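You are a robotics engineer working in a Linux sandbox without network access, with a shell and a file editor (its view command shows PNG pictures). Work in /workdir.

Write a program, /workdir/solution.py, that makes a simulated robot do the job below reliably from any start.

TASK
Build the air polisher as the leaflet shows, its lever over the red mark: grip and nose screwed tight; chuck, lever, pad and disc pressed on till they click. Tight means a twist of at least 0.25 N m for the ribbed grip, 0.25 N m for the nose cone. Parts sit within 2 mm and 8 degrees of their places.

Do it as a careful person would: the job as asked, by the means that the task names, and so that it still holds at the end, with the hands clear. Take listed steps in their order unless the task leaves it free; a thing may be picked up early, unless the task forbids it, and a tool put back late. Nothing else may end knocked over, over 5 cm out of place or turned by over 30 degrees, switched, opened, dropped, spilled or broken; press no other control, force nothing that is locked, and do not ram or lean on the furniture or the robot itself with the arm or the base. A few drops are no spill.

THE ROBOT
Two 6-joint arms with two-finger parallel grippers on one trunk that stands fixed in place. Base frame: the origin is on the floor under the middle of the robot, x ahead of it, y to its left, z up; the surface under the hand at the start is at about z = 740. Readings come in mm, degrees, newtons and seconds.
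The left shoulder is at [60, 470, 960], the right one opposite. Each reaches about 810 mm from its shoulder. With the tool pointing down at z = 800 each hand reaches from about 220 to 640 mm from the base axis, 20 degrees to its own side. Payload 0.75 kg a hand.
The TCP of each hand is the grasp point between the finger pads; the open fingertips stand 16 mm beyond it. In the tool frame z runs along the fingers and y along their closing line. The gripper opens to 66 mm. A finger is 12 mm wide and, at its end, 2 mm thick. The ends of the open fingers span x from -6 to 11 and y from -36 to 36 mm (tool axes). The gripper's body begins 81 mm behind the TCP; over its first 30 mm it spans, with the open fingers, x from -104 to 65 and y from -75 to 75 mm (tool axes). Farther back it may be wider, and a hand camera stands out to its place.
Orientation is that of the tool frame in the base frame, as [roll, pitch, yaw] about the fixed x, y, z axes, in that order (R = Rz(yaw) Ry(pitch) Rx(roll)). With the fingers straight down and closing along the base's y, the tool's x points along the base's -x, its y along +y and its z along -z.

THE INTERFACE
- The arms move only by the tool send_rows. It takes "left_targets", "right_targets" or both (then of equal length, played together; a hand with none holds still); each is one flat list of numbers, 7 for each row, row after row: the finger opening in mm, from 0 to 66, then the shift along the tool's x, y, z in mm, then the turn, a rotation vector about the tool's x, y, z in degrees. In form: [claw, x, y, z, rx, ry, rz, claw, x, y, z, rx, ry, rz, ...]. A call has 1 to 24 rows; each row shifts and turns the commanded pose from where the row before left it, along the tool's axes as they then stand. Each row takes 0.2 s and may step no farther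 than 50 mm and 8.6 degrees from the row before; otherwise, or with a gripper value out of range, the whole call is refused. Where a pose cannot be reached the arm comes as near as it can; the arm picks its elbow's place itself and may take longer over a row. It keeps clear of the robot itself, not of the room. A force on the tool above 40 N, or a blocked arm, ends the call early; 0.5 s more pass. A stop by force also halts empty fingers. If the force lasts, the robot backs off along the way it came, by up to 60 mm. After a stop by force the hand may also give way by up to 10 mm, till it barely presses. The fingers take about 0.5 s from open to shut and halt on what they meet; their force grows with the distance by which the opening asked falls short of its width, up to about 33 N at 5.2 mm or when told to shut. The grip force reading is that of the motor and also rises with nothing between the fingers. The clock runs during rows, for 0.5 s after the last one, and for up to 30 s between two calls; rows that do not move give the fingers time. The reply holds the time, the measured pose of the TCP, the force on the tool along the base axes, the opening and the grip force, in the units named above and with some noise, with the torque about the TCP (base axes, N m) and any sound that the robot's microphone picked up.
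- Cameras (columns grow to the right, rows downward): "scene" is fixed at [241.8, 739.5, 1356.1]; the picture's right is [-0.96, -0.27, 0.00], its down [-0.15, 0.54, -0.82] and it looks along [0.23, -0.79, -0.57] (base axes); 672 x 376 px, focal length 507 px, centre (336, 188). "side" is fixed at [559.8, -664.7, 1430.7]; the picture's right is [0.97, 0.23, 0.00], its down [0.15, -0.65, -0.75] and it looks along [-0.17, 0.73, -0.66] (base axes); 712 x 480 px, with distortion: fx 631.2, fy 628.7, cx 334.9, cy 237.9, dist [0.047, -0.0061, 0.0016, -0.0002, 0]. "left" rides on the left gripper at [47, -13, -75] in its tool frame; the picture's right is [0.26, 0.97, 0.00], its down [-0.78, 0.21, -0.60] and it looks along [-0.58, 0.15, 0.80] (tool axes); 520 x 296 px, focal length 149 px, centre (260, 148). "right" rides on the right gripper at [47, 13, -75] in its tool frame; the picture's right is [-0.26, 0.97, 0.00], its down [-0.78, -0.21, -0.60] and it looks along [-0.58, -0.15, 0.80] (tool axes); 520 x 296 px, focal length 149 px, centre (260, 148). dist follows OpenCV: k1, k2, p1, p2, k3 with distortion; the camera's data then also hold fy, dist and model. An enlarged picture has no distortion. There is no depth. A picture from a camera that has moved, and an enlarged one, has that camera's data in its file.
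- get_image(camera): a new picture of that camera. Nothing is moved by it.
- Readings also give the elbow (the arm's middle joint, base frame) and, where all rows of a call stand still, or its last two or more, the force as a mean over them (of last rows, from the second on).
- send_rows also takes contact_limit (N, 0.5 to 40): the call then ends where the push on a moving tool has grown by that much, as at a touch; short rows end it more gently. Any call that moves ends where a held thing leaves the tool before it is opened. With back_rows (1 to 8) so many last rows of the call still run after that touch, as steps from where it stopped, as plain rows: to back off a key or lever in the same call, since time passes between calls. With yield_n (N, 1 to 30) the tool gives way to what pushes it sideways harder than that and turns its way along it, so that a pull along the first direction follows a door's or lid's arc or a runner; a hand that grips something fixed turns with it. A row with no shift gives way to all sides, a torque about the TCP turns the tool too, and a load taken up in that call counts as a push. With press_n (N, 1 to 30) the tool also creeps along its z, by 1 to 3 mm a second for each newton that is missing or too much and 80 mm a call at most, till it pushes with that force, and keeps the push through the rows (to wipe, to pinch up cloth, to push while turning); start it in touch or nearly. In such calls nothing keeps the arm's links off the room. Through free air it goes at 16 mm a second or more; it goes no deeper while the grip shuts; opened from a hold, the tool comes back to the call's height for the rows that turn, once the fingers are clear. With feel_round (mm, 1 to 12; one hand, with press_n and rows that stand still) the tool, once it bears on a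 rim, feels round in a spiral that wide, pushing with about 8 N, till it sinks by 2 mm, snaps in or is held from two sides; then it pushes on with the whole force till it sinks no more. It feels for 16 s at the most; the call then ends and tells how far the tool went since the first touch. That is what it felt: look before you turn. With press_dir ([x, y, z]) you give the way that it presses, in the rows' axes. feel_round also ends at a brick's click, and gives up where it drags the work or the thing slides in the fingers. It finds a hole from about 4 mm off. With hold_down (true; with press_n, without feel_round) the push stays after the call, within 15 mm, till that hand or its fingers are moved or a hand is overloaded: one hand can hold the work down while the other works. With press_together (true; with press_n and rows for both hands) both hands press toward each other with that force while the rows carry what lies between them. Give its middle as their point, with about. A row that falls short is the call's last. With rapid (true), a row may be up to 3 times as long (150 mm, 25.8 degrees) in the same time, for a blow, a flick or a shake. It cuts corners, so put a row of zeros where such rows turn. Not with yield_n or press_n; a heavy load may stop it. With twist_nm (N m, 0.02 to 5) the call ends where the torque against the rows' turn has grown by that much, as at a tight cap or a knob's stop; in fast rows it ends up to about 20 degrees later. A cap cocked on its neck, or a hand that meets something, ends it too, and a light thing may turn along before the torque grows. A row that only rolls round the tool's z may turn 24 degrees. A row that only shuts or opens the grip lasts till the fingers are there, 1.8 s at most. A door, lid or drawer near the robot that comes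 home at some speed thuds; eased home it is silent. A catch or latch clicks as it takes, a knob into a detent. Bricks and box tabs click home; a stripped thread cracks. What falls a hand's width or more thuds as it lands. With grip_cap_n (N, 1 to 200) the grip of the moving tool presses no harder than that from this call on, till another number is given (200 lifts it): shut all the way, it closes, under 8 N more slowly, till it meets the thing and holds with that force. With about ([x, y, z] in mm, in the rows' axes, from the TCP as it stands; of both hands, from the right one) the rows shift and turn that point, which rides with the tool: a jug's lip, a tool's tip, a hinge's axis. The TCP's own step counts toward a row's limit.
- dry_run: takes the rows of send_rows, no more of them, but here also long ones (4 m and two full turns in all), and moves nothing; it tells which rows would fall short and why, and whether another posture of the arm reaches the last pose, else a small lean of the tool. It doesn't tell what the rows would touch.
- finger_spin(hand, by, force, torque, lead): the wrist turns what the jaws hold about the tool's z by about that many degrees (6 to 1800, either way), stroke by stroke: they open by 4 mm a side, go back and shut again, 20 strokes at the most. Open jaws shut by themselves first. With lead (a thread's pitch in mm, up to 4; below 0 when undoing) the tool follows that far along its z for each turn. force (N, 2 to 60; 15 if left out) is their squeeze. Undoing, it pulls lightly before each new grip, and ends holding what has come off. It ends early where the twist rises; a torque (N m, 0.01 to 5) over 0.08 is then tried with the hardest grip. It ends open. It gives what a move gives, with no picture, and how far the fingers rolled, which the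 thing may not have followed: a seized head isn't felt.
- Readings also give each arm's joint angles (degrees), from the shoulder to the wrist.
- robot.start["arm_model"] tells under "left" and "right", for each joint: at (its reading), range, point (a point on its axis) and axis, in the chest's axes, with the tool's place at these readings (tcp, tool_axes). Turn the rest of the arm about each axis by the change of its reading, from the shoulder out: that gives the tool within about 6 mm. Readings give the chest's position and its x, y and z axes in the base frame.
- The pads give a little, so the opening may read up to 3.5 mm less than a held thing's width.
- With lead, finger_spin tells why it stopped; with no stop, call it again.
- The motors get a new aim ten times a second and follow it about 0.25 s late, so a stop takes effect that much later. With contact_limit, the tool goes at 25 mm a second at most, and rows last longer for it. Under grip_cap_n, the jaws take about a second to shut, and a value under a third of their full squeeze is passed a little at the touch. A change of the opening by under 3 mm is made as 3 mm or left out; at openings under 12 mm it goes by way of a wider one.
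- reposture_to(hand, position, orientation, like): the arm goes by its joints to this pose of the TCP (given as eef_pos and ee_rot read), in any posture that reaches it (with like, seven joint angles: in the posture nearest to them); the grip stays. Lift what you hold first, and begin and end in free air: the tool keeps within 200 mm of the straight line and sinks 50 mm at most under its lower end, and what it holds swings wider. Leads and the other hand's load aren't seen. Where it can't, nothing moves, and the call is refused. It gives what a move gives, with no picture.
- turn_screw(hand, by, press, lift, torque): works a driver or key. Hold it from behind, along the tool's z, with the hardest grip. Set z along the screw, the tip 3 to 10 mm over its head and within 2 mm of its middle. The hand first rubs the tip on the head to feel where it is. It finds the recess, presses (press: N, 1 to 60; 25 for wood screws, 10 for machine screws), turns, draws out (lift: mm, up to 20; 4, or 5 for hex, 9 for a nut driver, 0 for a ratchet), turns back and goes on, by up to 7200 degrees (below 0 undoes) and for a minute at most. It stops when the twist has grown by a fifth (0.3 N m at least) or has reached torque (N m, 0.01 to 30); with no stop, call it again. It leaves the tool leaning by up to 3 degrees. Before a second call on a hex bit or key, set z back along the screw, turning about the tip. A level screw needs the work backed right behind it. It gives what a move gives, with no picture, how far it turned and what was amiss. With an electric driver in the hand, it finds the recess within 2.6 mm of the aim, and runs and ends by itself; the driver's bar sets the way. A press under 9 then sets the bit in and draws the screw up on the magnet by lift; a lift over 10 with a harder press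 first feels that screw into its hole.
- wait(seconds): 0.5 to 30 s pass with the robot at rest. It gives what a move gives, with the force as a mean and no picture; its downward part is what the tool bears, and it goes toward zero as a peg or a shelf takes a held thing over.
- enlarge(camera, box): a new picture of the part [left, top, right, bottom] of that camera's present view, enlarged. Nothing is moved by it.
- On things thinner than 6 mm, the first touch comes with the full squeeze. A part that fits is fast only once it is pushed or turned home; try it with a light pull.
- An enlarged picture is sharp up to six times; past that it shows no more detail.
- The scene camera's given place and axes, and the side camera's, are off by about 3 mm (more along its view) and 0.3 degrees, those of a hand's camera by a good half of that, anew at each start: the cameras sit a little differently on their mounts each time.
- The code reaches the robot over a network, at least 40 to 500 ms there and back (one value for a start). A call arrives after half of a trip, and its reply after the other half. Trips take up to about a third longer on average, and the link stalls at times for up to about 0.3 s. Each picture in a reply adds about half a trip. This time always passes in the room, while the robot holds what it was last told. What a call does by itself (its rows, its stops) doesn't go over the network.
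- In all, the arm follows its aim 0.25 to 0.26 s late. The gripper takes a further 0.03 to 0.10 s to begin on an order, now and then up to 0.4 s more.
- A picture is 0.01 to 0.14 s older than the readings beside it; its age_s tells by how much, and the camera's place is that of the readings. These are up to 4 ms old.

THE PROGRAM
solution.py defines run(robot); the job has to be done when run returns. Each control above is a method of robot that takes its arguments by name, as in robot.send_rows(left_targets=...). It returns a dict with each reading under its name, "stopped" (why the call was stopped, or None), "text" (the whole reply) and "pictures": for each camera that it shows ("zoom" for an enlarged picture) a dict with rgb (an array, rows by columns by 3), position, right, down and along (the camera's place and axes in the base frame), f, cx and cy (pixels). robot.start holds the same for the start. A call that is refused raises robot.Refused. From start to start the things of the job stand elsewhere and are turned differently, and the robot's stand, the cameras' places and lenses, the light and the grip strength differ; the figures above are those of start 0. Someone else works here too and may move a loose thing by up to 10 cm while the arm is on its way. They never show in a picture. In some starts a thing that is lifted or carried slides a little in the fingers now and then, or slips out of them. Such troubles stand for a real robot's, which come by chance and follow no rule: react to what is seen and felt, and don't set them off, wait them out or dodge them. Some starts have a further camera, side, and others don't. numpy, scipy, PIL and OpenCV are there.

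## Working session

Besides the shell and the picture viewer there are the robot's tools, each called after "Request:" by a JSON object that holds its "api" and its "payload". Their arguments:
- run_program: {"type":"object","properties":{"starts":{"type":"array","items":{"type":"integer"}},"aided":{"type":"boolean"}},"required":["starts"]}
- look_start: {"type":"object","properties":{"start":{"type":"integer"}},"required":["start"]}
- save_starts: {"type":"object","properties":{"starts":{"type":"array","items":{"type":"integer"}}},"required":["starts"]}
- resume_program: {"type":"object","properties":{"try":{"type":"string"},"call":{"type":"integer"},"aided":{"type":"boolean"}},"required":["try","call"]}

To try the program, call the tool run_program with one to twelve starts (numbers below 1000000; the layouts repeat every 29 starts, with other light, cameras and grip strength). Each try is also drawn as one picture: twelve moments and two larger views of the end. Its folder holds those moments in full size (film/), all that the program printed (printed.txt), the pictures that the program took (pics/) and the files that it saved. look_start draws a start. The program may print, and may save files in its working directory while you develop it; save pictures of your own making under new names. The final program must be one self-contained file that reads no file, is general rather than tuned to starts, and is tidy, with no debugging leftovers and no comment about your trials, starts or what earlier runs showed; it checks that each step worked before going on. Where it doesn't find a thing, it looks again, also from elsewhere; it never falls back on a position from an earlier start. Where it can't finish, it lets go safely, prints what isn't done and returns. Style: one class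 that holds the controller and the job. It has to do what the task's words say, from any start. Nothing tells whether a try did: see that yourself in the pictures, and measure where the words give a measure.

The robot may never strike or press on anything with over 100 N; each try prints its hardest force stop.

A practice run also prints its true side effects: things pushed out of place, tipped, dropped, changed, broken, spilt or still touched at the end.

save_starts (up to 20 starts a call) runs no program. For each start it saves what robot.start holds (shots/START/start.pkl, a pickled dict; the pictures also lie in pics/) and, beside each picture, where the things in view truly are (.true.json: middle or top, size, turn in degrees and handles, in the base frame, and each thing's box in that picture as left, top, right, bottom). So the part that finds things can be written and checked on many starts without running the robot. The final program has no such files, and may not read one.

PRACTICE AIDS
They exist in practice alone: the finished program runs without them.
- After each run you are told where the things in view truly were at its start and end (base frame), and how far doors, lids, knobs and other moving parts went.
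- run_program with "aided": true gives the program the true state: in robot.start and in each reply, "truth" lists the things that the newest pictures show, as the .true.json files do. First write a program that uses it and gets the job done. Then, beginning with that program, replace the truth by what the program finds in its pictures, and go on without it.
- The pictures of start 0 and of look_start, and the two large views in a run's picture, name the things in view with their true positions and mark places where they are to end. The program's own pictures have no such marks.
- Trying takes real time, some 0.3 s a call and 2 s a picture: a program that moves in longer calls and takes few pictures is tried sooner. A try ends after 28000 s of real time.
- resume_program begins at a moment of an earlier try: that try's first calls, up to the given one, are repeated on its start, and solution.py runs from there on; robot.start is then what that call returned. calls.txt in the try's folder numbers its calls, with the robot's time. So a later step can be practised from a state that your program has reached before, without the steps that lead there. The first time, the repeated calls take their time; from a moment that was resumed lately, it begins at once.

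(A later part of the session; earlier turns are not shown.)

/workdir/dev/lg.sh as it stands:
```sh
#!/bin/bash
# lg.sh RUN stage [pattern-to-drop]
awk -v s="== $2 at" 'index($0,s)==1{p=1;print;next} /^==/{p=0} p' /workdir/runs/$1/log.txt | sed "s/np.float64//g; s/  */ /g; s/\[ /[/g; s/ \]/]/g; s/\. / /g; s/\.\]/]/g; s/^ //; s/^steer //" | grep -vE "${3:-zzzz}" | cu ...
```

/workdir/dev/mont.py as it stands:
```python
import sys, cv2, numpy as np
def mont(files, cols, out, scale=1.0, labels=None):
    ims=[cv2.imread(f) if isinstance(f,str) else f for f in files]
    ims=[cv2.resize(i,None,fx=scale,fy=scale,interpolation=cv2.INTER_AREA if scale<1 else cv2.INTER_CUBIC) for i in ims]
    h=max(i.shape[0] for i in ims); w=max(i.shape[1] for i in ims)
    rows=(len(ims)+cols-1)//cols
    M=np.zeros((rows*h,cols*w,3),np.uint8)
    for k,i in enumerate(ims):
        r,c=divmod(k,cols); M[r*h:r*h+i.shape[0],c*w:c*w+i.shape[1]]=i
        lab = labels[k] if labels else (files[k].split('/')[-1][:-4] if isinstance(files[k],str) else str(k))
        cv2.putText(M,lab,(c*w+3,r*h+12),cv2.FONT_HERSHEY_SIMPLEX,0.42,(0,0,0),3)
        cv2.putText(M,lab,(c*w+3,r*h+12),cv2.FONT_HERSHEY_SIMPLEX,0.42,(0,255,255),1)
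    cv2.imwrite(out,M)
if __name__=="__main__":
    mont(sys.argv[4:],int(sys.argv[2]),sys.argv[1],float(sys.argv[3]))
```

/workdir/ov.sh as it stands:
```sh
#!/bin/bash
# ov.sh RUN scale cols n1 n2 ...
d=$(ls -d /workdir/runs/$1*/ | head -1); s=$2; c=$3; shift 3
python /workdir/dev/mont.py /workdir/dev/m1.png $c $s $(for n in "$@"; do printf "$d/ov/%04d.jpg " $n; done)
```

```bash
cd /workdir && cat src/g_robot.py | sed -n 880,1330p
```

```text
        hold = self.reach_for(plan)
        arm, mounted = hold.arm, among(self.things[plan.name], self.stack())
        self.close_on(hold)
        self.take_up(hold)
        self.sightings = []
        if not mounted:
            self.steer(arm, hold.spot, carry(world(arm.tool), hold.spot) + UP * 18, free=False)
        return arm

    def pass_on(self, giver):
        """Sets a part upright in the air, for the other hand to take it as it should be held."""
        part, taker = giver.held, self.other(giver)
        self.park(taker)
        self.see_held(giver, [self.look(giver, middle(part), 40 + size_of(part.form))])
        hold, local = self.meeting(giver.hold, inverse(part.local)), part.local
        if hold is None:
            self.put_down(giver)
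            raise RuntimeError(f"the {part.name} cannot be passed on")
        self.travel(giver, hold.place @ inverse(local))
        self.travel(taker, self.raised(taker, world(part) @ hold.grasp, top_of(part) + 24), top_of(part) + 24)
        self.loosen(part, self.slide(giver, (1, 0.2, 1), (0.5, 3, 0.5)))
        self.loosen(taker.tool, spread(3, 0.7))
        self.see_held(giver, self.both_look(giver, middle(part), 50 + size_of(part.form)))
        if difference(local @ hold.grasp, part.local @ hold.grasp, 6, 12) > 1:
            raise RuntimeError(f"the {part.name} has slid in the jaws")
        self.close_on(hold)
        self.rest(giver)
        self.take_up(hold)
        giver.held = None
        self.grip(giver, giver.hold.opening)
        self.glide(giver, world(giver.tool) @ pose((0, 0, -90)), pace=10)
        away = (0, taker.side * 110, 0) + world(giver.tool)[:3, 2] * (40, 40, 0)
        self.glide(taker, self.raised(taker, shifted(world(taker.tool), away), 0))
        self.park(giver)
        return taker

    def put_down(self, arm):
        """Lays the held part on a free spot of the table, near the middle and turned anew."""
        part, points = arm.held, np.concatenate([skin_of(thing)[:, :2] for thing in self.known(arm.held)])
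        spots = [np.array([x, arm.side * y, TABLE + 10]) for x, y in product(range(300, 560, 20), range(0, 360, 20))]
        places = [pose(spot, leaning(self.bearing(arm, spot) + self.chance.uniform(-0.8, 0.8), 20 * DEG)) for spot in spots]
        place = max(places, key=lambda at: min(70, np.linalg.norm(points - at[:2, 3], axis=1).min())
                    - 5 * self.strain(arm, at) - abs(at[1, 3]) / 10)
        down = place[:3, 3] + UP * (self.floor_at(place[:3, 3]) + 1.5 - self.underside(arm, place))
        self.travel(arm, pose(down + UP * 10, place[:3, :3]))
        self.lower(arm, np.zeros(3), down)
        self.rest(arm)
        self.hand_over(part, None, LEVEL)
        arm.held, part.lost = None, True
        self.draw_back(arm)

    # ------------------------------------------------------------ putting a part in

    def observe(self, arm, point, span=60):
        """Looks with both hands at the assembly and at the part that one of them holds."""
        views = self.both_look(arm, point, span)
        if 0 < max([self.refit([view], self.stack(), view.camera.parent, spread(4, 1), 0.3) for view in views]) < SEEN:
            raise RuntimeError("the assembly is not to be seen")
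        if arm.held is not None:
            self.see_held(arm, views)
        return views

    def unsettle(self):
        """Allows for the play of the parts after they have been touched. Pin and rotor lean, but never far from upright."""
        plays = {"pin": (0.6, 0.6, 0.4), "tail": (0.15, 0.15, 0.8), "rotor": (0.5, 0.5, 1.0)}
        for thing in self.stack(self.things["fixture"]):
            keep = 0.75 if thing.kind in ("pin", "rotor") else 1.0
            upright = pose((*STEPS[thing.name].seat[:2, 3], thing.local[2, 3]), yaw=yaw_of(thing.local))
            thing.local = between(upright, thing.local, keep)
            self.loosen(thing, spread((0.1, 0.1, 0.05), plays.get(thing.kind, (0.15, 0.15, 0.4))), keep)

    def point_of(self, mate):
        return carry(world(self.things[mate[1]]), mate[2])

    def height_over(self, arm, mate):
        return carry(world(arm.held), mate[0]) - self.point_of(mate)

    def is_in(self, arm, mate):
        gap = self.height_over(arm, mate)
        return gap[2] < -1.6 and np.hypot(*gap[:2]) < 2.5 - 0.05 * gap[2]

    def over(self, arm, mate, shift):
        """The tool's pose in which the held part is upright, and off a mate by a shift."""
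        grasp = inverse(arm.held.local)
        upright = self.upright(arm.hold, grasp)
        return shifted(upright, self.point_of(mate) + shift - carry(upright, mate[0])) @ grasp

    def approach(self, arm, plan):
        """Brings the held part upright over its first mate, from over the assembly or from beside it."""
        mate, part, over = plan.mates[0], arm.held, partial(self.over, arm, plan.mates[0])
        clear = max(map(top_of, self.stack())) - self.point_of(mate)[2] if plan.aside is None else 0.0
        hover = over(UP * (clear + 22) + self.seat_of(plan)[:3, :3] @ (plan.aside or AXIS))
        moves = [partial(self.travel, arm, hover),
                 partial(self.watch_beside, self.other(arm), self.point_of(mate) + UP * clear / 3, 135, azimuth_of(hover))]
        for move in moves[::-1 if arm.side * world(arm.tool)[1, 3] > 50 else 1]:
            move()
        self.unsettle()
        self.loosen(part, self.slide(arm, (1.5, 0.2, 1.5), (0.5, 3, 0.5)))
        self.observe(arm, self.point_of(mate) + UP * (clear / 2 + 15), 125 + clear / 2)
        if difference(world(arm.tool), over(0), np.inf, 20) > 1:
            raise RuntimeError(f"the {part.name} has turned in the jaws")
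        for _ in range(3):
            self.glide(arm, over(UP * (clear + 7)), pace=6)
            self.observe(arm, self.point_of(mate) + UP * (clear + 6), 70)
            if difference(world(arm.tool), over(0), np.inf, 1.3) < 1:
                break

    def enter(self, arm, mate):
        """Aligns the held part over a mate and dips it in; where it lands on the rim, lifts it and tries again."""
        def own():
            return carry(arm.held.local, mate[0])

        for _ in range(3):
            if self.height_over(arm, mate)[2] > 12:
                self.lower(arm, own(), self.point_of(mate) + UP * 5, near=2.5)
                self.observe(arm, carry(world(arm.held), mate[0]), 60)
        for attempt in range(12):
            slant = self.slant(arm, own())
            hole = self.point_of(mate) + heading(2.4 * attempt) * 0.1 * attempt
            self.settle(arm, own(), hole + 2.6 * slant, 0.35, 1.2)
            owed = 0.0
            while owed < 4 and not self.is_in(arm, mate):
                self.steer(arm, own(), hole - 3.2 * slant, pace=1.3, free=False)
                owed += 1 if self.height_over(arm, mate)[2] > 0.9 else 2
            if self.is_in(arm, mate):
                self.unsettle()
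                self.observe(arm, self.point_of(mate), 60)
                if self.is_in(arm, mate):
                    return
            self.settle(arm, own(), hole + 5 * slant, 3, 2.0, free=False)
            self.unsettle()
            self.observe(arm, self.point_of(mate) + UP * 3, 55)
            if difference(world(arm.tool), self.over(arm, mate, 0), np.inf, 3.5) > 1:
                self.glide(arm, self.over(arm, mate, UP * 5), pace=4, free=False)
                self.observe(arm, self.point_of(mate) + UP * 3, 55)
        raise RuntimeError(f"the {arm.held.name} does not go onto the {mate[1]}")

    def insert(self, arm, plan):
        if self.is_in(arm, plan.mates[0]) and tilt_of(world(arm.held)) < 7 * DEG:
            self.watch_beside(self.other(arm), self.point_of(plan.mates[-1]), 135, azimuth_of(world(arm.tool)))
        else:
            self.approach(arm, plan)
        for mate in plan.mates:
            if not self.is_in(arm, mate):
                self.enter(arm, mate)
        origin = arm.held.local[:3, 3]
        self.lower(arm, origin, self.seat_of(plan)[:3, 3] + UP * plan.let_go)

    def release(self, arm, plan):
        """Opens the jaws, draws back, and tells whether the part has come to rest in its place."""
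        part, seat = arm.held, self.seat_of(plan)
        self.rest(arm)
        left = world(part) @ pose(yaw=np.pi * (part.kind == "vane" and world(part)[:3, 0] @ seat[:3, 0] < 0))
        arm.held, part.lost = None, True
        self.hand_over(part, None, LEVEL, left)
        self.draw_back(arm)
        if np.linalg.norm((left - seat)[:2, 3]) > 8:
            return False
        fallen = pose((*left[:2, 3], seat[2, 3]), yaw=yaw_of(left))
        self.unsettle()
        self.hand_over(part, self.things[plan.base], spread(0.1, 0.1), seat if part.kind == "vane" else fallen)
        part.lost = False
        views = self.both_look(arm, carry(fallen, (0, 0, part.form.skin[:, 2].max() - 10)), 80)
        for view in views:
            self.fit(view, self.stack(part))
        if part.kind == "vane" and self.is_sunk(plan, views):
            return True
        guesses = [between(fallen, left, share) for share in np.linspace(0, 1, int(max(0, left[2, 3] - seat[2, 3]) / 3) + 1)]
        if self.pick_guess(views, part, guesses, spread((0.6, 0.6, 1.0), (0.8, 0.8, 1.5)), seek=True).score < SEEN:
            part.lost = True
            self.hand_over(part, None, LEVEL, left)
        return not part.lost and self.is_seated(plan)

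    def is_sunk(self, plan, views):
        """Whether a vane's red shows in its slot, and not over it, against the grey of the rotor."""
        def reds(view, *axes):
            return [redness(view, carry(self.seat_of(plan), point)) for point in product(*axes)]

        greys = np.array([min(reds(view, (3, 17), (-7, 7), [40])) for view in views])
        inside = [max(reds(view, (-2, 0, 2), (-0.7, 0.7), [39])) for view in views] - greys
        over = [np.median(reds(view, (-2, 0, 2), [0], [45])) for view in views] - greys
        return inside.max() > 0.1 and over.min() < 0.05

    def is_seated(self, plan):
        off = inverse(self.seat_of(plan)) @ world(self.things[plan.name])
        proud = 2.0 if plan.pressed and not self.clicked else 0.0
        return (np.hypot(*off[:2, 3]) < 2.5 and -1.9 < off[2, 3] < 1.9 + proud and tilt_of(off) < 6 * DEG
                and (not plan.keyed or abs(yaw_of(off)) < 6 * DEG))

    # ------------------------------------------------------------ pressing

    def press(self, arm, point, limit):
        """Pushes straight down with a point of the tool, harder and harder, till something clicks."""
        start, pull = world(arm.tool), np.zeros(3)
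        for force in [*range(6, 25, 6), 28, 31, 34]:
            gap = carry(start, point) - carry(world(arm.tool), point)
            if self.clicked or force > limit or gap[2] > 7 or np.linalg.norm(self.reply[arm.hand + "_wrist_force"]) > 36:
                break
            pull = pull + gap * (0.7, 0.7, 0)
            bend = self.slope(arm, point).T @ UP * -force / STIFFNESS
            angles = self.angles_for(arm, shifted(start, pull - UP * gap[2]))[0]
            self.send(arm, ramp(arm.aim, self.aim_at(arm, angles + bend, np.clip(bend / (0.1 * DEG), -1, 1)), 4.0))
        self.rest(arm)

    def press_on_top(self, arm, plan):
        """Sets the fingertips on a part that stands in its place, and pushes it home."""
        part, (point, claw) = self.things[plan.name], plan.pressed
        axes = leaning(azimuth_of(world(arm.tool)), np.pi - tilt_of(world(arm.tool)))
        self.travel(arm, pose(carry(world(part), point) + UP * 14 - axes @ HEEL, axes))
        self.grip(arm, claw)
        self.observe(arm, carry(world(part), point), 80)
        top = carry(world(part), point)
        self.settle(arm, HEEL, top + 4 * self.slant(arm, HEEL), 0.6, 2.0)
        self.lower(arm, HEEL, top)
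        self.press(arm, HEEL, 40)
        self.draw_back(arm)

    def snap(self, arm, plan):
        """Presses the held part home: in the jaws as far as their friction allows, then from above."""
        part = arm.held
        self.press(arm, part.local[:3, 3], 0 if plan.squeeze else 18)
        seated = self.release(arm, plan)
        for _ in range(3):
            if seated and not self.clicked:
                self.press_on_top(arm, plan)
                self.loosen(part, spread((0.5, 0.5, 1.0), 1.0))
                self.unsettle()
                self.observe(arm, carry(world(part), plan.pressed[0]), 80)
                seated = self.is_seated(plan)
        return self.clicked

    # ------------------------------------------------------------ turning

    def swing(self, arm, centre, angle):
        """Turns the tool about an upright axis."""
        start, count = shifted(world(arm.tool), -centre), int(abs(angle) / (4 * DEG)) + 1
        self.trace(arm, [pose(centre, yaw=angle * (k + 1) / count) @ start for k in range(count)], free=False)

    def stroke_of(self, arm, plan, lean):
        """The azimuths between which the jaws can well be swung round a part in its seat."""
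        centre = carry(self.seat_of(plan), plan.held_at)
        ends = []
        for way in (1, -1):
            azimuth = self.bearing(arm, centre)
            for _ in range(10):
                axes = leaning(azimuth + way * 5 * DEG, lean)
                if self.strain(arm, pose(centre - axes @ plan.spot, axes)) > 3:
                    break
                azimuth += way * 5 * DEG
            ends.append(azimuth)
        return ends

    def wind(self, arm, plan, azimuth, lean, lift, pace, **options):
        """Swings the jaws round a part to an azimuth, lift mm higher than they would hold it in its seat."""
        start, centre = azimuth_of(world(arm.tool)), carry(self.seat_of(plan), plan.held_at + UP * lift)
        turns = [leaning(each, lean) for each in np.linspace(start, azimuth, int(abs(azimuth - start) / pace) + 2)[1:]]
        self.trace(arm, [pose(centre - axes @ plan.spot, axes) for axes in turns], **options)
        return start - azimuth_of(world(arm.tool))

    def twist_on(self, arm, plan):
        """The torque in N m that the hand reads about the axis of the assembly."""
        lever = (world(arm.tool)[:3, 3] - self.seat_of(plan)[:3, 3]) / 1000
        return self.reply[arm.hand + "_moment"][2] + np.cross(lever, self.reply[arm.hand + "_wrist_force"])[2]

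    def lift_of(self, plan):
        return (inverse(self.seat_of(plan)) @ world(self.things[plan.name]))[2, 3]

    def see_lift(self, arm, plan):
        """Looks how high a part stands that is being screwed on; it may have dropped onto its thread."""
        part = self.things[plan.name]
        self.unsettle()
        views = self.both_look(arm, carry(world(part), plan.held_at - UP * 10), 110)
        guesses = [shifted(world(part), -UP * drop) for drop in np.arange(0, max(self.lift_of(plan) - 2, 1), 3)]
        for view in views:
            self.fit(view, self.stack(part if len(guesses) > 1 else None))
        if len(guesses) > 1 and self.pick_guess(views, part, guesses, spread((0.4, 0.4, 1.2), 0.6), seek=True).score < SEEN:
            raise RuntimeError(f"the {plan.name} is not to be seen")
        return self.lift_of(plan)

    def screw(self, arm, plan):
        """Screws the held part down, stroke by stroke, till the twist has twice grown well past what is asked."""
        part, lean = arm.held, np.pi - tilt_of(world(arm.tool))
        first, last = self.stroke_of(arm, plan, lean)
        self.watch_beside(self.other(arm), carry(self.seat_of(plan), plan.held_at), 175, last)
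        lift, twists, stalls = self.lift_of(plan), [], 0
        for stroke in range(int(2400 * DEG / max(first - last, 20 * DEG))):
            azimuth, tight = azimuth_of(world(arm.tool)), False
            while azimuth > last and not tight:
                azimuth = max(last, azimuth - max(8 * DEG, (lift - 0.6) * np.pi / PITCH))
                turned = self.wind(arm, plan, azimuth, lean, lift - 1, 5 * DEG, free=False)
                twists.append(self.twist_on(arm, plan))
                tight = twists[-1] > np.median(twists[:6]) + TWIST
                lift = max(0.0, lift - PITCH * turned / (2 * np.pi))
            stalls = stalls + 1 if tight else 0
            self.rest(arm)
            self.grip(arm, OPEN)
            arm.held = None
            self.hand_over(part, self.things[plan.base], spread((0.3, 0.3, 0.6), 0.4), shifted(self.seat_of(plan), UP * lift))
            if stalls < 2:
                self.wind(arm, plan, (first + last) / 2 + 20 * DEG if stalls else first, lean, lift, 7 * DEG)
            if stalls or stroke % 3 == 0 or lift > 5.5:
                lift = self.see_lift(arm, plan)
            if stalls == 2:
                self.draw_back(arm)
                return self.is_seated(plan)
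            self.settle(arm, plan.spot, carry(self.seat_of(plan), plan.held_at + UP * lift), 1.5, 1.5, tries=4)
            self.grip(arm, 0.0)
            if not self.grips(arm.hold):
                raise RuntimeError(f"the {plan.name} is not in the jaws")
        raise RuntimeError(f"the {plan.name} does not get tight")

    def see_rotor(self, arm):
        """Finds how the rotor is turned, from its slots; it is taken to be within an eighth of a turn of what is known."""
        rotor = self.things["rotor"]
        self.unsettle()
        views = self.both_look(arm, carry(world(rotor), (0, 0, 44)), 60)
        for view in views:
            self.fit(view, [thing for thing in self.stack() if not among(rotor, lineage(thing))])
        centre, yaw = self.seat_of(STEPS["rotor"])[:3, 3], yaw_of(world(rotor))
        guesses = [pose(centre, yaw=yaw + angle * DEG) for angle in range(-40, 41, 10)]
        if self.pick_guess(views, rotor, guesses, spread(0.3, (0.7, 0.7, 5))).score < SEEN:
            raise RuntimeError("the rotor is not to be seen")
        return views

    def turn_rotor(self, plan):
        """Turns the rotor by its shaft, with a light grip, till a vane's slot is on the lever's side."""
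        rotor, tail, arm = self.things["rotor"], self.things["tail"], self.arms["right"]
        by_shaft = step("rotor", 8, PAD, (0, 0, 76), "tail", (0, 0, 39), [], squeeze=10)
        if len(self.standing_on(rotor)) == 1:
            for each in self.arms.values():
                self.watch(each, carry(world(rotor), (0, 0, 55)), 110)
            self.see_rotor(arm)
            yaw = yaw_of(rotor.local)
            self.hand_over(rotor, tail, spread(0.2, (0.4, 0.4, 1)), world(rotor) @ pose(yaw=wrap(yaw, np.pi / 2) - yaw))
        for _ in range(7):
            angle, top = wrap(-yaw_of(rotor.local @ plan.seat)), carry(world(rotor), by_shaft.held_at)
            if abs(angle) < (4 if len(self.standing_on(rotor)) > 3 else 10) * DEG:
                self.watch(arm, carry(world(rotor), (0, 0, 40)))
                return True
            angle /= np.ceil(abs(angle) / (55 * DEG))
            axes = leaning(self.bearing(arm, top) - angle / 2, 32 * DEG)
            hold = hold_of(by_shaft, world(rotor)[:3, :3].T @ axes, arm=arm)
            self.watch(self.other(arm), carry(world(rotor), (0, 0, 50)), 150)
            arm.claw = hold.opening
            if np.linalg.norm(carry(world(arm.tool), hold.spot) - top) > 10:
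                self.travel(arm, shifted(world(rotor) @ hold.grasp, UP * 30))
            self.close_on(hold)
            gripped = azimuth_of(world(arm.tool))
            self.swing(arm, top, angle)
            self.rest(arm)
            rotor.local = rotor.local @ pose(yaw=azimuth_of(world(arm.tool)) - gripped)
            self.grip(arm, hold.opening)
            self.see_rotor(arm)
        return False

    def jut_of(self, plan, views):
        """By how much a vane stands out of its slot, from the middle of its red top in the views that show it."""
        rotor, ticks, juts = self.things["rotor"], np.arange(-12, 5.5, 0.25), []
        for view in views:
            points, back = carry(self.seat_of(plan), list(product(ticks, (-0.7, 0, 0.7), [39.3]))), inverse(world(rotor))
            if not hides(rotor.form, carry(back, points + UP * 1.5), carry(back, world(view.camera)[:3, 3])).any():
                pixels = np.float32(project(view, points)[0]).reshape(-1, 3, 2)
                red = (cv2.remap(np.float32(view.rgb), pixels, None, cv2.INTER_LINEAR) @ (1, -1, 0)).max(axis=1)
                juts.append(-np.median(ticks[red >= red.min() + 0.6 * np.ptp(red)]))
        return np.mean(juts or 0.0)

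    def push_vanes_in(self):
        """Turns a vane that stands out of the rotor to the narrow side of the bore, which pushes it in."""
        vanes = [plan for plan in STEPS.values() if plan.base == "rotor"]
        for limit in np.linspace(1.7, 2.1, 5):
            views = self.see_rotor(self.arms["right"])
            juts = [self.jut_of(plan, views) for plan in vanes]
            if max(juts) < limit:
                return True
            if not self.turn_rotor(vanes[np.argmax(juts) - 2]):
                break
        return False

    # ------------------------------------------------------------ the job

    def holder(self):
        return next((arm for arm in self.arms.values() if arm.held is not None), None)

    def mount(self, plan):
        """One go at a part, from wherever an earlier go has left it. Tells whether it is done."""
        arm = self.holder()
        if arm is not None and not self.grips(arm.hold) and self.release(arm, plan) and not (plan.screwed or plan.pressed):
            return True
        arm = self.holder() or self.fetch(plan)
        if arm.hold.passing or self.seat_strain(arm.hold, inverse(arm.held.local)) == np.inf:
            arm = self.pass_on(arm)
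        self.insert(arm, plan)
        return (self.screw if plan.screwed else self.snap if plan.pressed else self.release)(arm, plan)

    def recover(self):
        """After a trouble: eases both arms, takes empty hands off what they were at, and gives up a hold that does not serve."""
        for arm in self.arms.values():
            self.forget_lags(arm)
            self.rest(arm)
        for arm in self.arms.values():
            if arm.held is None and arm.claw < OPEN:
                self.draw_back(arm)
            elif arm.held is not None and self.grips(arm.hold):
                arm.hold.troubles += 1
                if arm.hold.troubles > 2:
                    self.put_down(arm)

    def persist(self, name, action):
        """Tries a step till it has worked."""
        troubled, self.clicked, self.tried = False, False, []
        for _ in range(TRIES):
            try:
                if troubled:
                    self.recover()
                troubled = False
                if action():
                    return True
            except (RuntimeError, ValueError) as trouble:
                print(f"{name}: {trouble}; trying again")
                troubled = True
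        return False

    def stages(self):
        yield "finding the parts", self.survey
        for name, plan in STEPS.items():
            if plan.base == "rotor":
                yield f"turning the slot for {name}", partial(self.turn_rotor, plan)
            if name == "upper plate":
                yield "pushing the vanes in", self.push_vanes_in
            yield name, partial(self.mount, plan)

    def withdraw(self):
        """Lays down what is still held and takes both hands clear."""
        if self.holder() is not None:
            self.put_down(self.holder())
        for arm in self.arms.values():
            self.park(arm)
        return True

    def build(self):
        undone = [name for name, _ in dropwhile(lambda stage: self.persist(*stage), self.stages())]
        if not self.persist("taking the hands clear", self.withdraw):
            undone.append("taking the hands clear")
        print("Not done: " + ", ".join(undone) if undone else "The polisher is built.")


def run(robot):
    Polisher(robot).build()
```

```bash
cd /workdir && cat src/c_parts.py; cat dev/harness.py
```

```text
# ---------------------------------------------------------------- the kit

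TABLE = 740.0
BOARD_TOP = 16.0


def upper(level):
    return lambda start, end: max(start[2], end[2]) > level


def rotor_slots():
    lines = []
    for quarter in range(4):
        place = pose(yaw=quarter * np.pi / 2)
        slot = carry(place, [(14.6, -1.8, 0), (5.8, -1.8, 0), (5.8, 1.8, 0), (14.6, 1.8, 0)])[:, :2]
        lines.append(mark(list(slot), 40, closed=False))
        lines.append(piece([segment(*carry(place, [(14.9, y, 1), (14.9, y, 38.5)]), place[:3, 0]) for y in (-1.8, 1.8)]))
    return lines


def lever_bar(low, high, shift_low, shift_high, half, thick):
    return block([(shift + x, y, z) for shift, z in ((shift_low, low), (shift_high, high))
                  for x in (-thick, thick) for y in (-half, half)], lambda start, end: start[2] != end[2] or start[2] > 50)


def finger_edges(side):
    lines = [((7.2, 0, 16), (-0.7, -0.05, 15.65)), ((-2.5, 0.15, 13.4), (-22.9, 5.9, -43.6)),
             ((0.7, 2.2, -4.5), (-15.5, 6.65, -49.9)), ((8.3, 2.95, 14.5), (15.7, 19.1, -22.7))]
    return shape(piece([segment(*(np.array(line) * (1, side, 1)), UP) for line in lines]))


def finger_body(side):
    """A little more than the finger hides: its blade, and its knuckle with the carriage."""
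    blade = [(x, y, 16.8) for x in (-2.5, 9) for y in (-0.6, 2.9)] + [(20.4, 4.8, -39), (20, 27.2, -39)]
    blade += [(x, y, -58) for x in (-30, 20) for y in (6.5, 28)]
    knuckle = [(x, y, z) for x, z in ((19, -39), (24.5, -47), (24.5, -58), (24, -81), (-25, -81), (-25, -58)) for y in (6, 28.5)]
    return shape(*[block(np.array(corners) * (1, side, 1)) for corners in (blade, knuckle)])


FINGER = finger_body(1)
HAND = shape(prism(rectangle(-33, 33, -75, 75), -100, -74), prism(rectangle(-34, 32, -33, 33), -225, -100),
             prism(rectangle(-104, -30, -27, 27), -138, -96), prism(rectangle(30, 63, -27, 27), -98, -68))
LATTICE = np.mgrid[-100:65:12, -72:75:12, -220:-68:12].reshape(3, -1).T
HAND_POINTS = np.concatenate([HAND.skin[::2], LATTICE[gaps_to(HAND, LATTICE) < 0]])
CORNERS = np.array([(x, y, 16.0) for x in (-0.7, 7.2) for y in (-0.5, 0.5)])
BOLTS = [(x, y) for x in (-33, 33) for y in (-39, 39)]
SHAPES = {
    "board": shape(prism(rectangle(-105, 105, -100, 100), -BOARD_TOP, 0)),
    "stand": shape(lathe([(6, 0), (11, 0), (11, 12), (6, 12)])),
    "fixture": shape(
        prism(rectangle(-44, 44, -50, 50), 0, 7.7, seen=upper(1)),
        lathe([(0, 8), (27, 8), (27, 27.1), (26, 28), (0, 28)], plain=(3,)),
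        mark(hexagon(24.6, start=np.pi / 6), 28), mark([(-29, 0), (-42, -9), (-42, 9)], 8),
        *[prism(hexagon(8.0, bolt, np.pi / 6), 9, 13, seen=upper(10)) for bolt in BOLTS]),
    "tail": shape(
        lathe([(0, 0), (27.9, 0), (27.9, 14.8), (23.9, 15), (23.9, 30.2), (23.1, 31.2), (11.2, 31), (11.2, 27.2), (0, 27.2)], plain=(3, 4)),
        prism(hexagon(24.0, start=np.pi / 6), -22, 0),
        prism(rectangle(-42.8, -26, -8.9, 8.9), 0, 14.9), mark(rectangle(-38.5, -33.5, -5, 5), 15), hole(2.5, 31.1, (20, 0))),
    "ring": shape(lathe([(24.5, 0), (28.2, 0), (28.2, 8), (24.5, 7.8)])),
    "pin": shape(lathe([(0, 0), (1.5, 0), (2.5, 1), (2.5, 69), (1.5, 70), (0, 70)], plain=(1, 2, 3))),
    "bearing": shape(lathe([(4.2, 0), (11, 0), (11, 11.2), (10.2, 12), (4.8, 12), (4.2, 11.3)], plain=(3, 4)),
                     hole(9.2, 12, (0, 0)), hole(6.3, 12, (0, 0))),
    "plate": shape(lathe([(11.5, 0), (23.9, 0), (23.9, 7.7), (11.5, 7.6)]), hole(2.7, 8, (20, 0))),
    "rotor": shape(lathe([(0, -11), (3, -11), (4, -10), (4, 0), (14.9, 0), (14.9, 39.6), (4, 40), (4, 89.5), (2.8, 91), (0, 91)],
                         plain=(1, 2, 3, 7)), *rotor_slots()),
    "cylinder": shape(lathe([(17, 0), (23.9, 0), (23.9, 40), (17, 40)], plain=(0, 3)),
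                      hole(18.5, 40, (-3, 0)), hole(2.7, 40, (20, 0)), hole(18.5, 0, (-3, 0), -1), hole(2.7, 0, (20, 0), -1)),
    "vane": shape(prism(rectangle(-4.6, 4.6, -1.5, 1.5), 0, 39)),
    "spacer": shape(lathe([(4.3, 0), (8, 0), (8, 15.7), (4.3, 15.7)])),
    "grip": shape(lathe([(25.2, 0), (28.2, 0), (28.1, 76), (25.4, 76.1)])),
    "nose": shape(lathe([(12, 0), (24.2, 0), (24.2, 11.2), (28.3, 11.2), (28.3, 21.5), (14, 30.1), (8.7, 30.1), (8.7, 5), (12, 5)],
                        plain=(2, 7, 8), unseen=(4,))),
    "lever": shape(lever_bar(-12, 0, 0, 0, 4.5, 2), lever_bar(0, 17, 0, 0, 6.4, 2), lever_bar(17, 67.7, 0, -8.8, 6.4, 2)),
    "chuck": shape(lathe([(4.2, 0), (9, 0), (9, 16), (9.9, 16), (9.9, 27), (3.2, 27)], plain=(2,))),
    "pad": shape(lathe([(0, -12), (2.3, -12), (3, -11.3), (3, 0), (8, 0), (8, 10), (23, 15), (23, 20), (5.8, 20), (5.8, 15), (0, 15)],
                       plain=(2, 9), unseen=(5,))),
    "disc": shape(lathe([(0, -5), (4.9, -5), (5.6, -4.3), (5.6, 0), (24.5, 0), (25.4, 0.8), (25.4, 6.4), (23.9, 8), (0, 8)],
                        plain=(2, 3, 4, 7))),
}

EVEN = ("ring", "pin", "bearing", "plate", "cylinder", "vane", "spacer", "grip")

# Where the parts stand on their boards: shape, x, y, z of the shape's origin, and turn in degrees.
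BOARDS = {
    "left": {
        "pin": ("pin", 77, -70, -12, 0), "rotor": ("rotor", 73, -12, 0, 0), "cylinder": ("cylinder", 75, 62, 0, 0),
        "lower bearing": ("bearing", -77, -12, 0, 0), "upper bearing": ("bearing", -23, -12, 0, 0),
        "spacer": ("spacer", 23, -12, 0, 0),
        "lower plate": ("plate", -75, 62, 0, 0), "upper plate": ("plate", -1, 62, 0, 0),
        **{f"vane {k + 1}": ("vane", -77 + 36 * k, -70.5, -11, -90) for k in range(4)},
    },
    "right": {
        "tail": ("tail", -62.7, 65, 11, 0), "ring": ("ring", -75, -75, 0, 0), "grip": ("grip", 77, -71, 0, 0),
        "nose": ("nose", 13, 25, 0, 0), "chuck": ("chuck", -67, -6, 0, 0), "disc": ("disc", 0, -69, 12, 0),
        "pad": ("pad", 77, 13, 0, 0), "lever": ("lever", 79, 77, 2, 0), "stand": ("stand", 0, -69, 0, 0),
    },
}


def hand_points(opening):
    finger = FINGER.skin + (0, opening / 2, 0)
    return np.concatenate([HAND_POINTS, finger, finger * (1, -1, 1)])


def hand_gap(points, opening):
    """How near points (in the tool frame) come to the hand."""
    points = np.column_stack([points[:, 0], abs(points[:, 1]), points[:, 2]])
    return min(gaps_to(HAND, points).min(), gaps_to(FINGER, points - (0, opening / 2, 0)).min())


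def clearance(place, opening, points):
    """How near points come to the hand while it comes down to a pose."""
    return hand_gap(carry(inverse(place), (points - UP * np.arange(0, 100, 8)[:, None, None]).reshape(-1, 3)), opening)


# ---- development harness
import pickle, os, time, traceback, sys
np.set_printoptions(precision=2, suppress=True, linewidth=400)
class Counted:
    def __init__(s, robot, n): s.r, s.n, s.start, s.Refused = robot, n, robot.start, robot.Refused
    def __getattr__(s, k):
        f = getattr(s.r, k)
        def call(**a):
            r = f(**a); s.n += 1
            extra = [l for l in r['text'].split('\n') if not l.startswith(('time', 'left_', 'right_', 'chest', 'truth', 'stops so far', 'left joints', 'right joints'))]
            if k not in ('enlarge', 'get_image') and extra: say('   #%d' % s.n, ' | '.join(extra)[:300])
            return r
        return call
LOG = open('log.txt', 'w')
_print = print
def say(*a):
    _print(*a, file=LOG, flush=True)
def print(*a):
    say('!!', *a)
    if 'trying again' not in str(a[0]): _print(*a)
_agreement = agreement; LAST = []
def agreement(samples):
    r = _agreement(samples); LAST[:] = [samples, r]; return r
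class Dev(Polisher):
    quiet = 0
    def draw(self, view, things):
        ss = visible_edges(view, things, self.covers(view))
        if not hasattr(view, 'dev'):
            view.dev = cv2.resize(np.ascontiguousarray(view.rgb[..., ::-1]), None, fx=2, fy=2, interpolation=cv2.INTER_CUBIC)
            os.makedirs('ov', exist_ok=True)
            pickle.dump(dict(rgb=view.rgb, f=view.f, centre=view.centre, camera=world(view.camera), things={k: (t.kind, world(t)) for k, t in self.things.items()},
                         fingers=[world(f) for a in self.arms.values() for f in a.fingers], tools=[world(a.tool) for a in self.arms.values()]), open('ov/%04d.pkl' % view.n, 'wb'))
        for s in ss:
            for p, g in zip(linearise(s, [])[0], _agreement([s])):
                cv2.circle(view.dev, tuple(int(x) for x in np.rint(p * 2 + .5)), 1, (0, 255, 0) if g > .3 else (255, 0, 255), -1)
        cv2.imwrite('ov/%04d.jpg' % view.n, view.dev, [1, 88])
        a = _agreement(ss)
        return '#%d%s n=%d %.2f' % (view.n, view.hand, len(a), a.mean() if len(a) else 0)
    def names(self, things): return ','.join(t.name for t in things) if len(things) < 3 else things[0].name + '+%d' % (len(things) - 1)
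    def fit(self, view, things, *a, **k):
        r = super().fit(view, things, *a, **k)
        if not self.quiet and things: say('      fit', self.names(things), self.draw(view, things), '' if r >= SEEN else 'X %.2f' % r)
        return r
    def adopt(self, outcomes):
        b = super().adopt(outcomes); self.last = (len(outcomes), [o is b for o in outcomes].index(True), [int(o.evidence) for o in outcomes]); return b
    def refit(self, views, things, *a):
        self.quiet += 1
        try: r = super().refit(views, things, *a)
        finally: self.quiet -= 1
        say('      refit', self.names(things), *[self.draw(v, things) for v in views], '' if self.last[0] == len(views) and max(self.last[2]) - min(self.last[2]) < 4 else ('WIDE' if self.last[1] >= len(views) else 'kept%d' % self.last[1], self.last[2]), '' if r >= SEEN else 'X'); return r
    def pick_guess(self, views, root, *a, **k):
        self.quiet += 1
        try: r = super().pick_guess(views, root, *a, **k)
        finally: self.quiet -= 1
        say('      guess', root.name, *[self.draw(v, self.standing_on(root)) for v in views], self.last[1], self.last[2], 'at', middle(root).round(), 'tilt %.0f yaw %.0f' % (tilt_of(world(root)) / DEG, yaw_of(world(root)) / DEG)); return r
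    def look(self, arm, *a):
        v = super().look(arm, *a); v.n = self.robot.n; v.hand = arm.hand[0].upper(); return v
    def settle(self, arm, point, goal, *a, **k):
        n = self.robot.n; r = super().settle(arm, point, goal, *a, **k)
        say('    settle', self.robot.n - n, 'calls', carry(world(arm.tool), point) - goal); return r
    def steer(self, arm, point, goal, *a, **k):
        g = carry(world(arm.tool), point) - goal; super().steer(arm, point, goal, *a, **k)
        say('        steer #%d' % self.robot.n, arm.hand[0], g.round(1), '->', (carry(world(arm.tool), point) - goal).round(1), 'F', self.reply[arm.hand + '_wrist_force'])
    def grip(self, arm, claw, *a, **k):
        r = super().grip(arm, claw, *a, **k); say('    grip #%d' % self.robot.n, arm.hand[0], round(claw, 1), arm.width); return r
    def travel(self, arm, target, *a):
        super().travel(arm, target, *a); say('    travel #%d' % self.robot.n, arm.hand[0], target[:3, 3].round(), 'off', (world(arm.tool) - target)[:3, 3].round(), 'q', (arm.angles / DEG).round())
    def choose_hold(self, plan):
        t = time.time(); h = super().choose_hold(plan)
        if h is None: return say('   no hold')
        P = world(self.things[plan.name]) @ h.grasp
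        say('   hold', h.arm.hand, 'PASS' * h.passing, 'cost %.1f lean %.0f az %.0f world-lean %.0f' % (h.cost, 180 - tilt_of(h.grasp) / DEG, azimuth_of(h.grasp) / DEG, 180 - tilt_of(P) / DEG), 'at', h.held_at, 'spot', h.spot.round(1), 'room', h.room, '%.0fs' % (time.time() - t)); return h
    def see_held(self, arm, views):
        a = arm.held.local; super().see_held(arm, views); b = arm.held.local
        d, r = carry(b, arm.hold.held_at) - carry(a, arm.hold.held_at), turn_of(b @ inverse(a)) / DEG
        if np.abs(d).max() > 1.5 or np.abs(r).max() > 3: say('    SLID', d, r)
    def enter(self, arm, mate):
        say('   enter', mate[1]); super().enter(arm, mate); say('   in', self.height_over(arm, mate))
    def insert(self, arm, plan):
        super().insert(arm, plan); say('   down', (inverse(self.seat_of(plan)) @ world(arm.held))[:3, 3], self.reply[arm.hand + '_wrist_force'])
    def is_seated(self, plan):
        off = inverse(self.seat_of(plan)) @ world(self.things[plan.name]); r = super().is_seated(plan)
        say('  placed', plan.name, off[:3, 3], turn_of(off) / DEG, r, 'tail yaw %.1f' % (yaw_of(self.things['tail'].local) / DEG)); return r
    def is_sunk(self, *a):
        r = super().is_sunk(*a); say('  sunk', r); return r
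    def twist_on(self, arm, plan):
        r = super().twist_on(arm, plan); say('    twist #%d %.2f az %.0f' % (self.robot.n, r, azimuth_of(world(arm.tool)) / DEG), (carry(world(arm.tool), plan.spot) - carry(self.seat_of(plan), plan.held_at)).round(1), self.reply[arm.hand + '_wrist_force']); return r
    def see_lift(self, arm, plan):
        r = super().see_lift(arm, plan); say('   lift %.1f' % r); return r
    def press(self, arm, point, limit):
        a = carry(world(arm.tool), point); n = self.robot.n; super().press(arm, point, limit); say('   press', limit, self.robot.n - n, 'calls', (carry(world(arm.tool), point) - a).round(1), 'clicked', self.clicked)
    def seek(self, part):
        say('  SEEK', part.name, middle(part).round()); t = time.time(); super().seek(part); say('  FOUND', middle(part).round(1), 'tilt %.0f' % (tilt_of(world(part)) / DEG), '%.0fs' % (time.time() - t))
    def drag(self, part):
        a = middle(part); say('  DRAG', a.round()); super().drag(part); say('  DRAGGED to', middle(part).round())
    def pass_on(self, giver):
        say('  PASS ON'); r = super().pass_on(giver); say('  PASSED'); return r
def run(robot):
    t0 = time.time(); name = None
    if RESUME:
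        n, state = pickle.load(open(RESUME, 'rb')); job = Dev.__new__(Dev); job.__dict__.update(state); job.robot = Counted(robot, n)
        job.__dict__.setdefault('sightings', [])
        for t in job.things.values(): t.form = SHAPES[t.kind]
    else:
        job = Dev(Counted(robot, 0)); job.done = []
    def snap(name):
        job.done.append(name)
        pickle.dump((job.robot.n, {k: v for k, v in job.__dict__.items() if k != 'robot'}), open('snap_%s.pkl' % name.replace(' ', '_'), 'wb'))
    job.mark = None
    try:
        for name, stage in job.stages():
            name = name.replace('finding the parts', 'survey').replace('turning the slot for', 'turn')
            if UNTIL in job.done: break
            if name in job.done: continue
            say('== %s at call %d, time %.0f, real %.0f' % (name, job.robot.n, job.reply['time'], time.time() - t0))
            if not job.persist(name, stage):
                print('GAVE UP', name); break
            snap(name)
            if name == 'survey':
                say('   offsets', *[(a.offsets / DEG).round(1) for a in job.arms.values()])
                for k in ('left board', 'right board', 'fixture'): say('  ', k, world(job.things[k])[:3, 3], round(yaw_of(world(job.things[k])) / DEG, 1))
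        if AFTER: AFTER(job)
        if UNTIL == 'all': say('== withdraw at call', job.robot.n); job.persist('withdraw', job.withdraw)
    except Exception:
        print('FAILED in', name, traceback.format_exc()[-700:])
    print('done', job.done[-1:], 'calls', job.robot.n, 'real', round(time.time() - t0))
AFTER = None
```

```bash
cd /workdir && dev/lg.sh 042_start42 grip '^xxxx' 170 | head -90; ./ov.sh 042_start42 0.5 3 845 846 848 849 857 858 862 863 864; ls runs/042_start42/ov | sed -n '/084/,/089/p' | tr '\n' ' ' | head -c 900
```

```text
== grip at call 832, time 1332, real 2079
hold right cost 1.2 lean 25 az 40 world-lean 25 at [0 0 65] spot [2.5 0 7] room 20 1s
travel #833 r [480 -281 875] off [0 2 0] q [24 15 111 4 30 -8]
fit right board+6 #834R n=338 0.46 
refit grip #834R n=215 0.45 
fit right board+6 #836R n=215 0.42 
refit grip #836R n=345 0.46 
#837 r [-1.7 1.7 6] -> [-2.3 1.3 -2] F [-1.8, -0.2, 1.8]
#838 r [-3.7 0.7 -7] -> [2.9 1.4 3.3] F [-1.7, -0.2, -3.0]
#839 r [4.3 1.9 8.3] -> [0.2 1.1 1.6] F [3.4, 0.1, 0.9]
settle 3 calls [0.25 1.11 1.59]
#840 r [0.2 1.1 4.6] -> [-0 1.2 0.7] F [0.3, 0.5, 1.8]
#841 r [-0 1.2 0.7] -> [-0.1 0.6 0.5] F [0.4, 1.6, 2.9]
settle 2 calls [-0.14 0.57 0.49]
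grip #842 r 0.0 55.8
#843 r [0 0 -18] -> [1.9 1.6 0.2] F [0.2, 0.0, -4.0]
travel #845 l [404 102 949] off [-1 -1 1] q [48 15 96 -3 41 2]
travel #847 r [496 3 997] off [1 -4 -2] q [47 48 30 -1 78 1]
refit pin+14 #848R n=161 0.13 ('kept0', [-3, -10]) X
refit pin+14 #849L n=277 0.31 
refit grip #848R n=291 0.06 #849L n=83 0.11 ('kept0', [-29, -29, -44, -44]) X
!! grip: the grip is not to be seen in the jaws; trying again
#850 stopped in row 1 (right hand): the held thing left the tool; the commanded pose is now the measured one
!! grip: stopped in row 1 (right hand): the held thing left the tool; the commanded pose is now the measured one; trying again
grip #854 r 16.0 16.1
grip #856 r 66.0 65.8
fit pin+14 #857R n=393 0.08 X 0.10
fit pin+14 #858L n=225 0.06 X 0.07
guess grip #857R n=358 0.04 #858L n=354 0.27 6 [-36, -49, -23, -55, -1, -47, 5, 4, -7, -64, -61, -62, -62, -67, -66, -63, -65, -9, -5, -4, -8, 1, -12, -15, -20, -26, -25,
placed grip [1.54 -2.95 21.73] [1.45 1.84 6.67] False tail yaw -0.6
hold left cost 0.6 lean 30 az -50 world-lean 27 at [0 0 65] spot [2.5 0 7] room 20 1s
travel #859 r [300 -210 980] off [-0 -0 -3] q [58 -9 120 -23 55 59]
travel #861 l [500 -1 937] off [0 -1 -0] q [48 46 46 -3 61 6]
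fit pin+14 #862L n=181 0.20 X 0.23
refit grip #862L n=205 0.15 ('kept0', [0, -7]) X
SEEK grip [500 -1 855]
travel #863 l [300 210 980] off [1 -0 1] q [59 -9 119 -25 54 60]
travel #865 r [443 -61 934] off [-1 -0 -1] q [47 25 84 -1 44 0]
travel #866 l [350 160 923] off [-2 1 1] q [48 3 118 -2 31 2]
refit left board+22 #867R n=792 0.39 
refit left board+22 #868L n=767 0.48 
fit grip #867R n=137 0.00 X 0.00
fit grip #868L n=35 0.19 X 0.22
fit grip #867R n=136 0.00 X 0.00
fit grip #868L n=35 0.17 X 0.22
fit grip #867R n=136 0.00 X 0.00
fit grip #868L n=34 0.19 X 0.22
fit grip #867R n=137 0.00 X 0.00
fit grip #868L n=34 0.19 X 0.22
fit grip #867R n=137 0.00 X 0.00
fit grip #868L n=35 0.16 X 0.22
fit grip #867R n=113 0.03 X 0.04
fit grip #868L n=125 0.00 X 0.02
fit grip #867R n=98 0.05 X 0.06
fit grip #868L n=124 0.01 X 0.02
fit grip #867R n=53 0.02 X 0.03
fit grip #868L n=188 0.02 X 0.03
fit grip #867R n=64 0.03 X 0.03
fit grip #868L n=188 0.02 X 0.03
fit grip #867R n=64 0.06 X 0.07
fit grip #868L n=105 0.00 X 0.01
fit grip #867R n=99 0.06 X 0.07
fit grip #868L n=123 0.01 X 0.01
fit grip #867R n=116 0.03 X 0.04
fit grip #868L n=123 0.00 X 0.02
fit grip #867R n=63 0.03 X 0.03
fit grip #868L n=187 0.02 X 0.03
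fit grip #867R n=54 0.02 X 0.03
fit grip #868L n=188 0.02 X 0.03
fit grip #867R n=67 0.03 X 0.03
fit grip #868L n=156 0.02 X 0.04
fit grip #867R n=185 0.00 X 0.01
fit grip #868L n=95 0.07 X 0.11
fit grip #867R n=199 0.00 X 0.00
fit grip #868L n=109 0.09 X 0.12
fit grip #867R n=191 0.00 X 0.02
fit grip #868L n=96 0.08 X 0.09
fit grip #867R n=131 0.00 X 0.00
fit grip #868L n=34 0.15 X 0.24
fit grip #867R n=133 0.00 X 0.00
fit grip #868L n=36 0.12 X 0.15
fit grip #867R n=90 0.08 X 0.12
fit grip #868L n=126 0.01 X 0.01
fit grip #867R n=67 0.05 X 0.23
fit grip #868L n=160 0.01 X 0.02
fit grip #867R n=29 0.09 X 0.13
fit grip #868L n=116 0.01 X 0.02
fit grip #867R n=112 0.01 X 0.01
fit grip #868L n=53 0.09 X 0.10
fit grip #867R n=61 0.10 X 0.10
0848.jpg 0848.pkl 0849.jpg 0849.pkl 0857.jpg 0857.pkl 0858.jpg 0858.pkl 0862.jpg 0862.pkl 0867.jpg 0867.pkl 0868.jpg 0868.pkl 0869.jpg 0869.pkl 0870.jpg 0870.pkl 0871.jpg 0871.pkl 0872.jpg 0872.pkl 0873.jpg 0873.pkl 0874.jpg 0874.pkl 0875.jpg 0875.pkl 0876.jpg 0876.pkl 0877.jpg 0877.pkl 0878.jpg 0878.pkl 0879.jpg 0879.pkl 0880.jpg 0880.pkl 0881.jpg 0881.pkl 0882.jpg 0882.pkl 0883.jpg 0883.pkl 0884.jpg 0884.pkl 0885.jpg 0885.pkl 0886.jpg 0886.pkl 0887.jpg 0887.pkl 0888.jpg 0888.pkl 0894.jpg 1084.jpg 1084.pkl 1085.jpg 1085.pkl 1086.jpg 1086.pkl 1087.jpg 1087.pkl 1088.jpg 1088.pkl 1089.jpg 2084.jpg 2084.pkl 2091.jpg 2091.pkl 2092.jpg 2092.pkl 2093.jpg 2093.pkl 2094.jpg 2094.pkl 2095.jpg 2095.pkl 2096.jpg 2096.pkl 2097.jpg 2097.pkl 2098.jpg 2098.pkl 2099.jpg 2099.pkl 2100.jpg 2100.pkl 2101.jpg 2101.pkl 2102.jpg 2102.pkl 2103.jpg 2103.pkl 2104.jpg 2104.pkl 2105.jpg 2105.pkl 2106.jpg 2106.pkl [ WARN:0@0.008] global loadsave.cpp:275 findDecoder imread_('/workdir/runs/042_start42//ov/0845.jpg'): can't open/read file: check file path/integrity
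[ WARN:0@0.008] global loadsave.cpp:275 findDecoder imread_('/workdir/runs/042_start42//ov/0846.jpg'): can't open/read file: check file path/integrity
[ WARN:0@0.024] global loadsave.cpp:275 findDecoder imread_('/workdir/runs/042_start42//ov/0863.jpg'): can't open/read file: check file path/integrity
[ WARN:0@0.024] global loadsave.cpp:275 findDecoder imread_('/workdir/runs/042_start42//ov/0864.jpg'): can't open/read file: check file path/integrity
Traceback (most recent call last):
  File "/workdir/dev/mont.py", line 15, in <module>
    mont(sys.argv[4:],int(sys.argv[2]),sys.argv[1],float(sys.argv[3]))
    ~~~~^^^^^^^^^^^^^^^^^^^^^^^^^^^^^^^^^^^^^^^^^^^^^^^^^^^^^^^^^^^^^^
  File "/workdir/dev/mont.py", line 4, in mont
    ims=[cv2.resize(i,None,fx=scale,fy=scale,interpolation=cv2.INTER_AREA if scale<1 else cv2.INTER_CUBIC) for i in ims]
         ~~~~~~~~~~^^^^^^^^^^^^^^^^^^^^^^^^^^^^^^^^^^^^^^^^^^^^^^^^^^^^^^^^^^^^^^^^^^^^^^^^^^^^^^^^^^^^^^^
cv2.error: OpenCV(4.12.0) /io/opencv/modules/imgproc/src/resize.cpp:4208: error: (-215:Assertion failed) !ssize.empty() in function 'resize'
```

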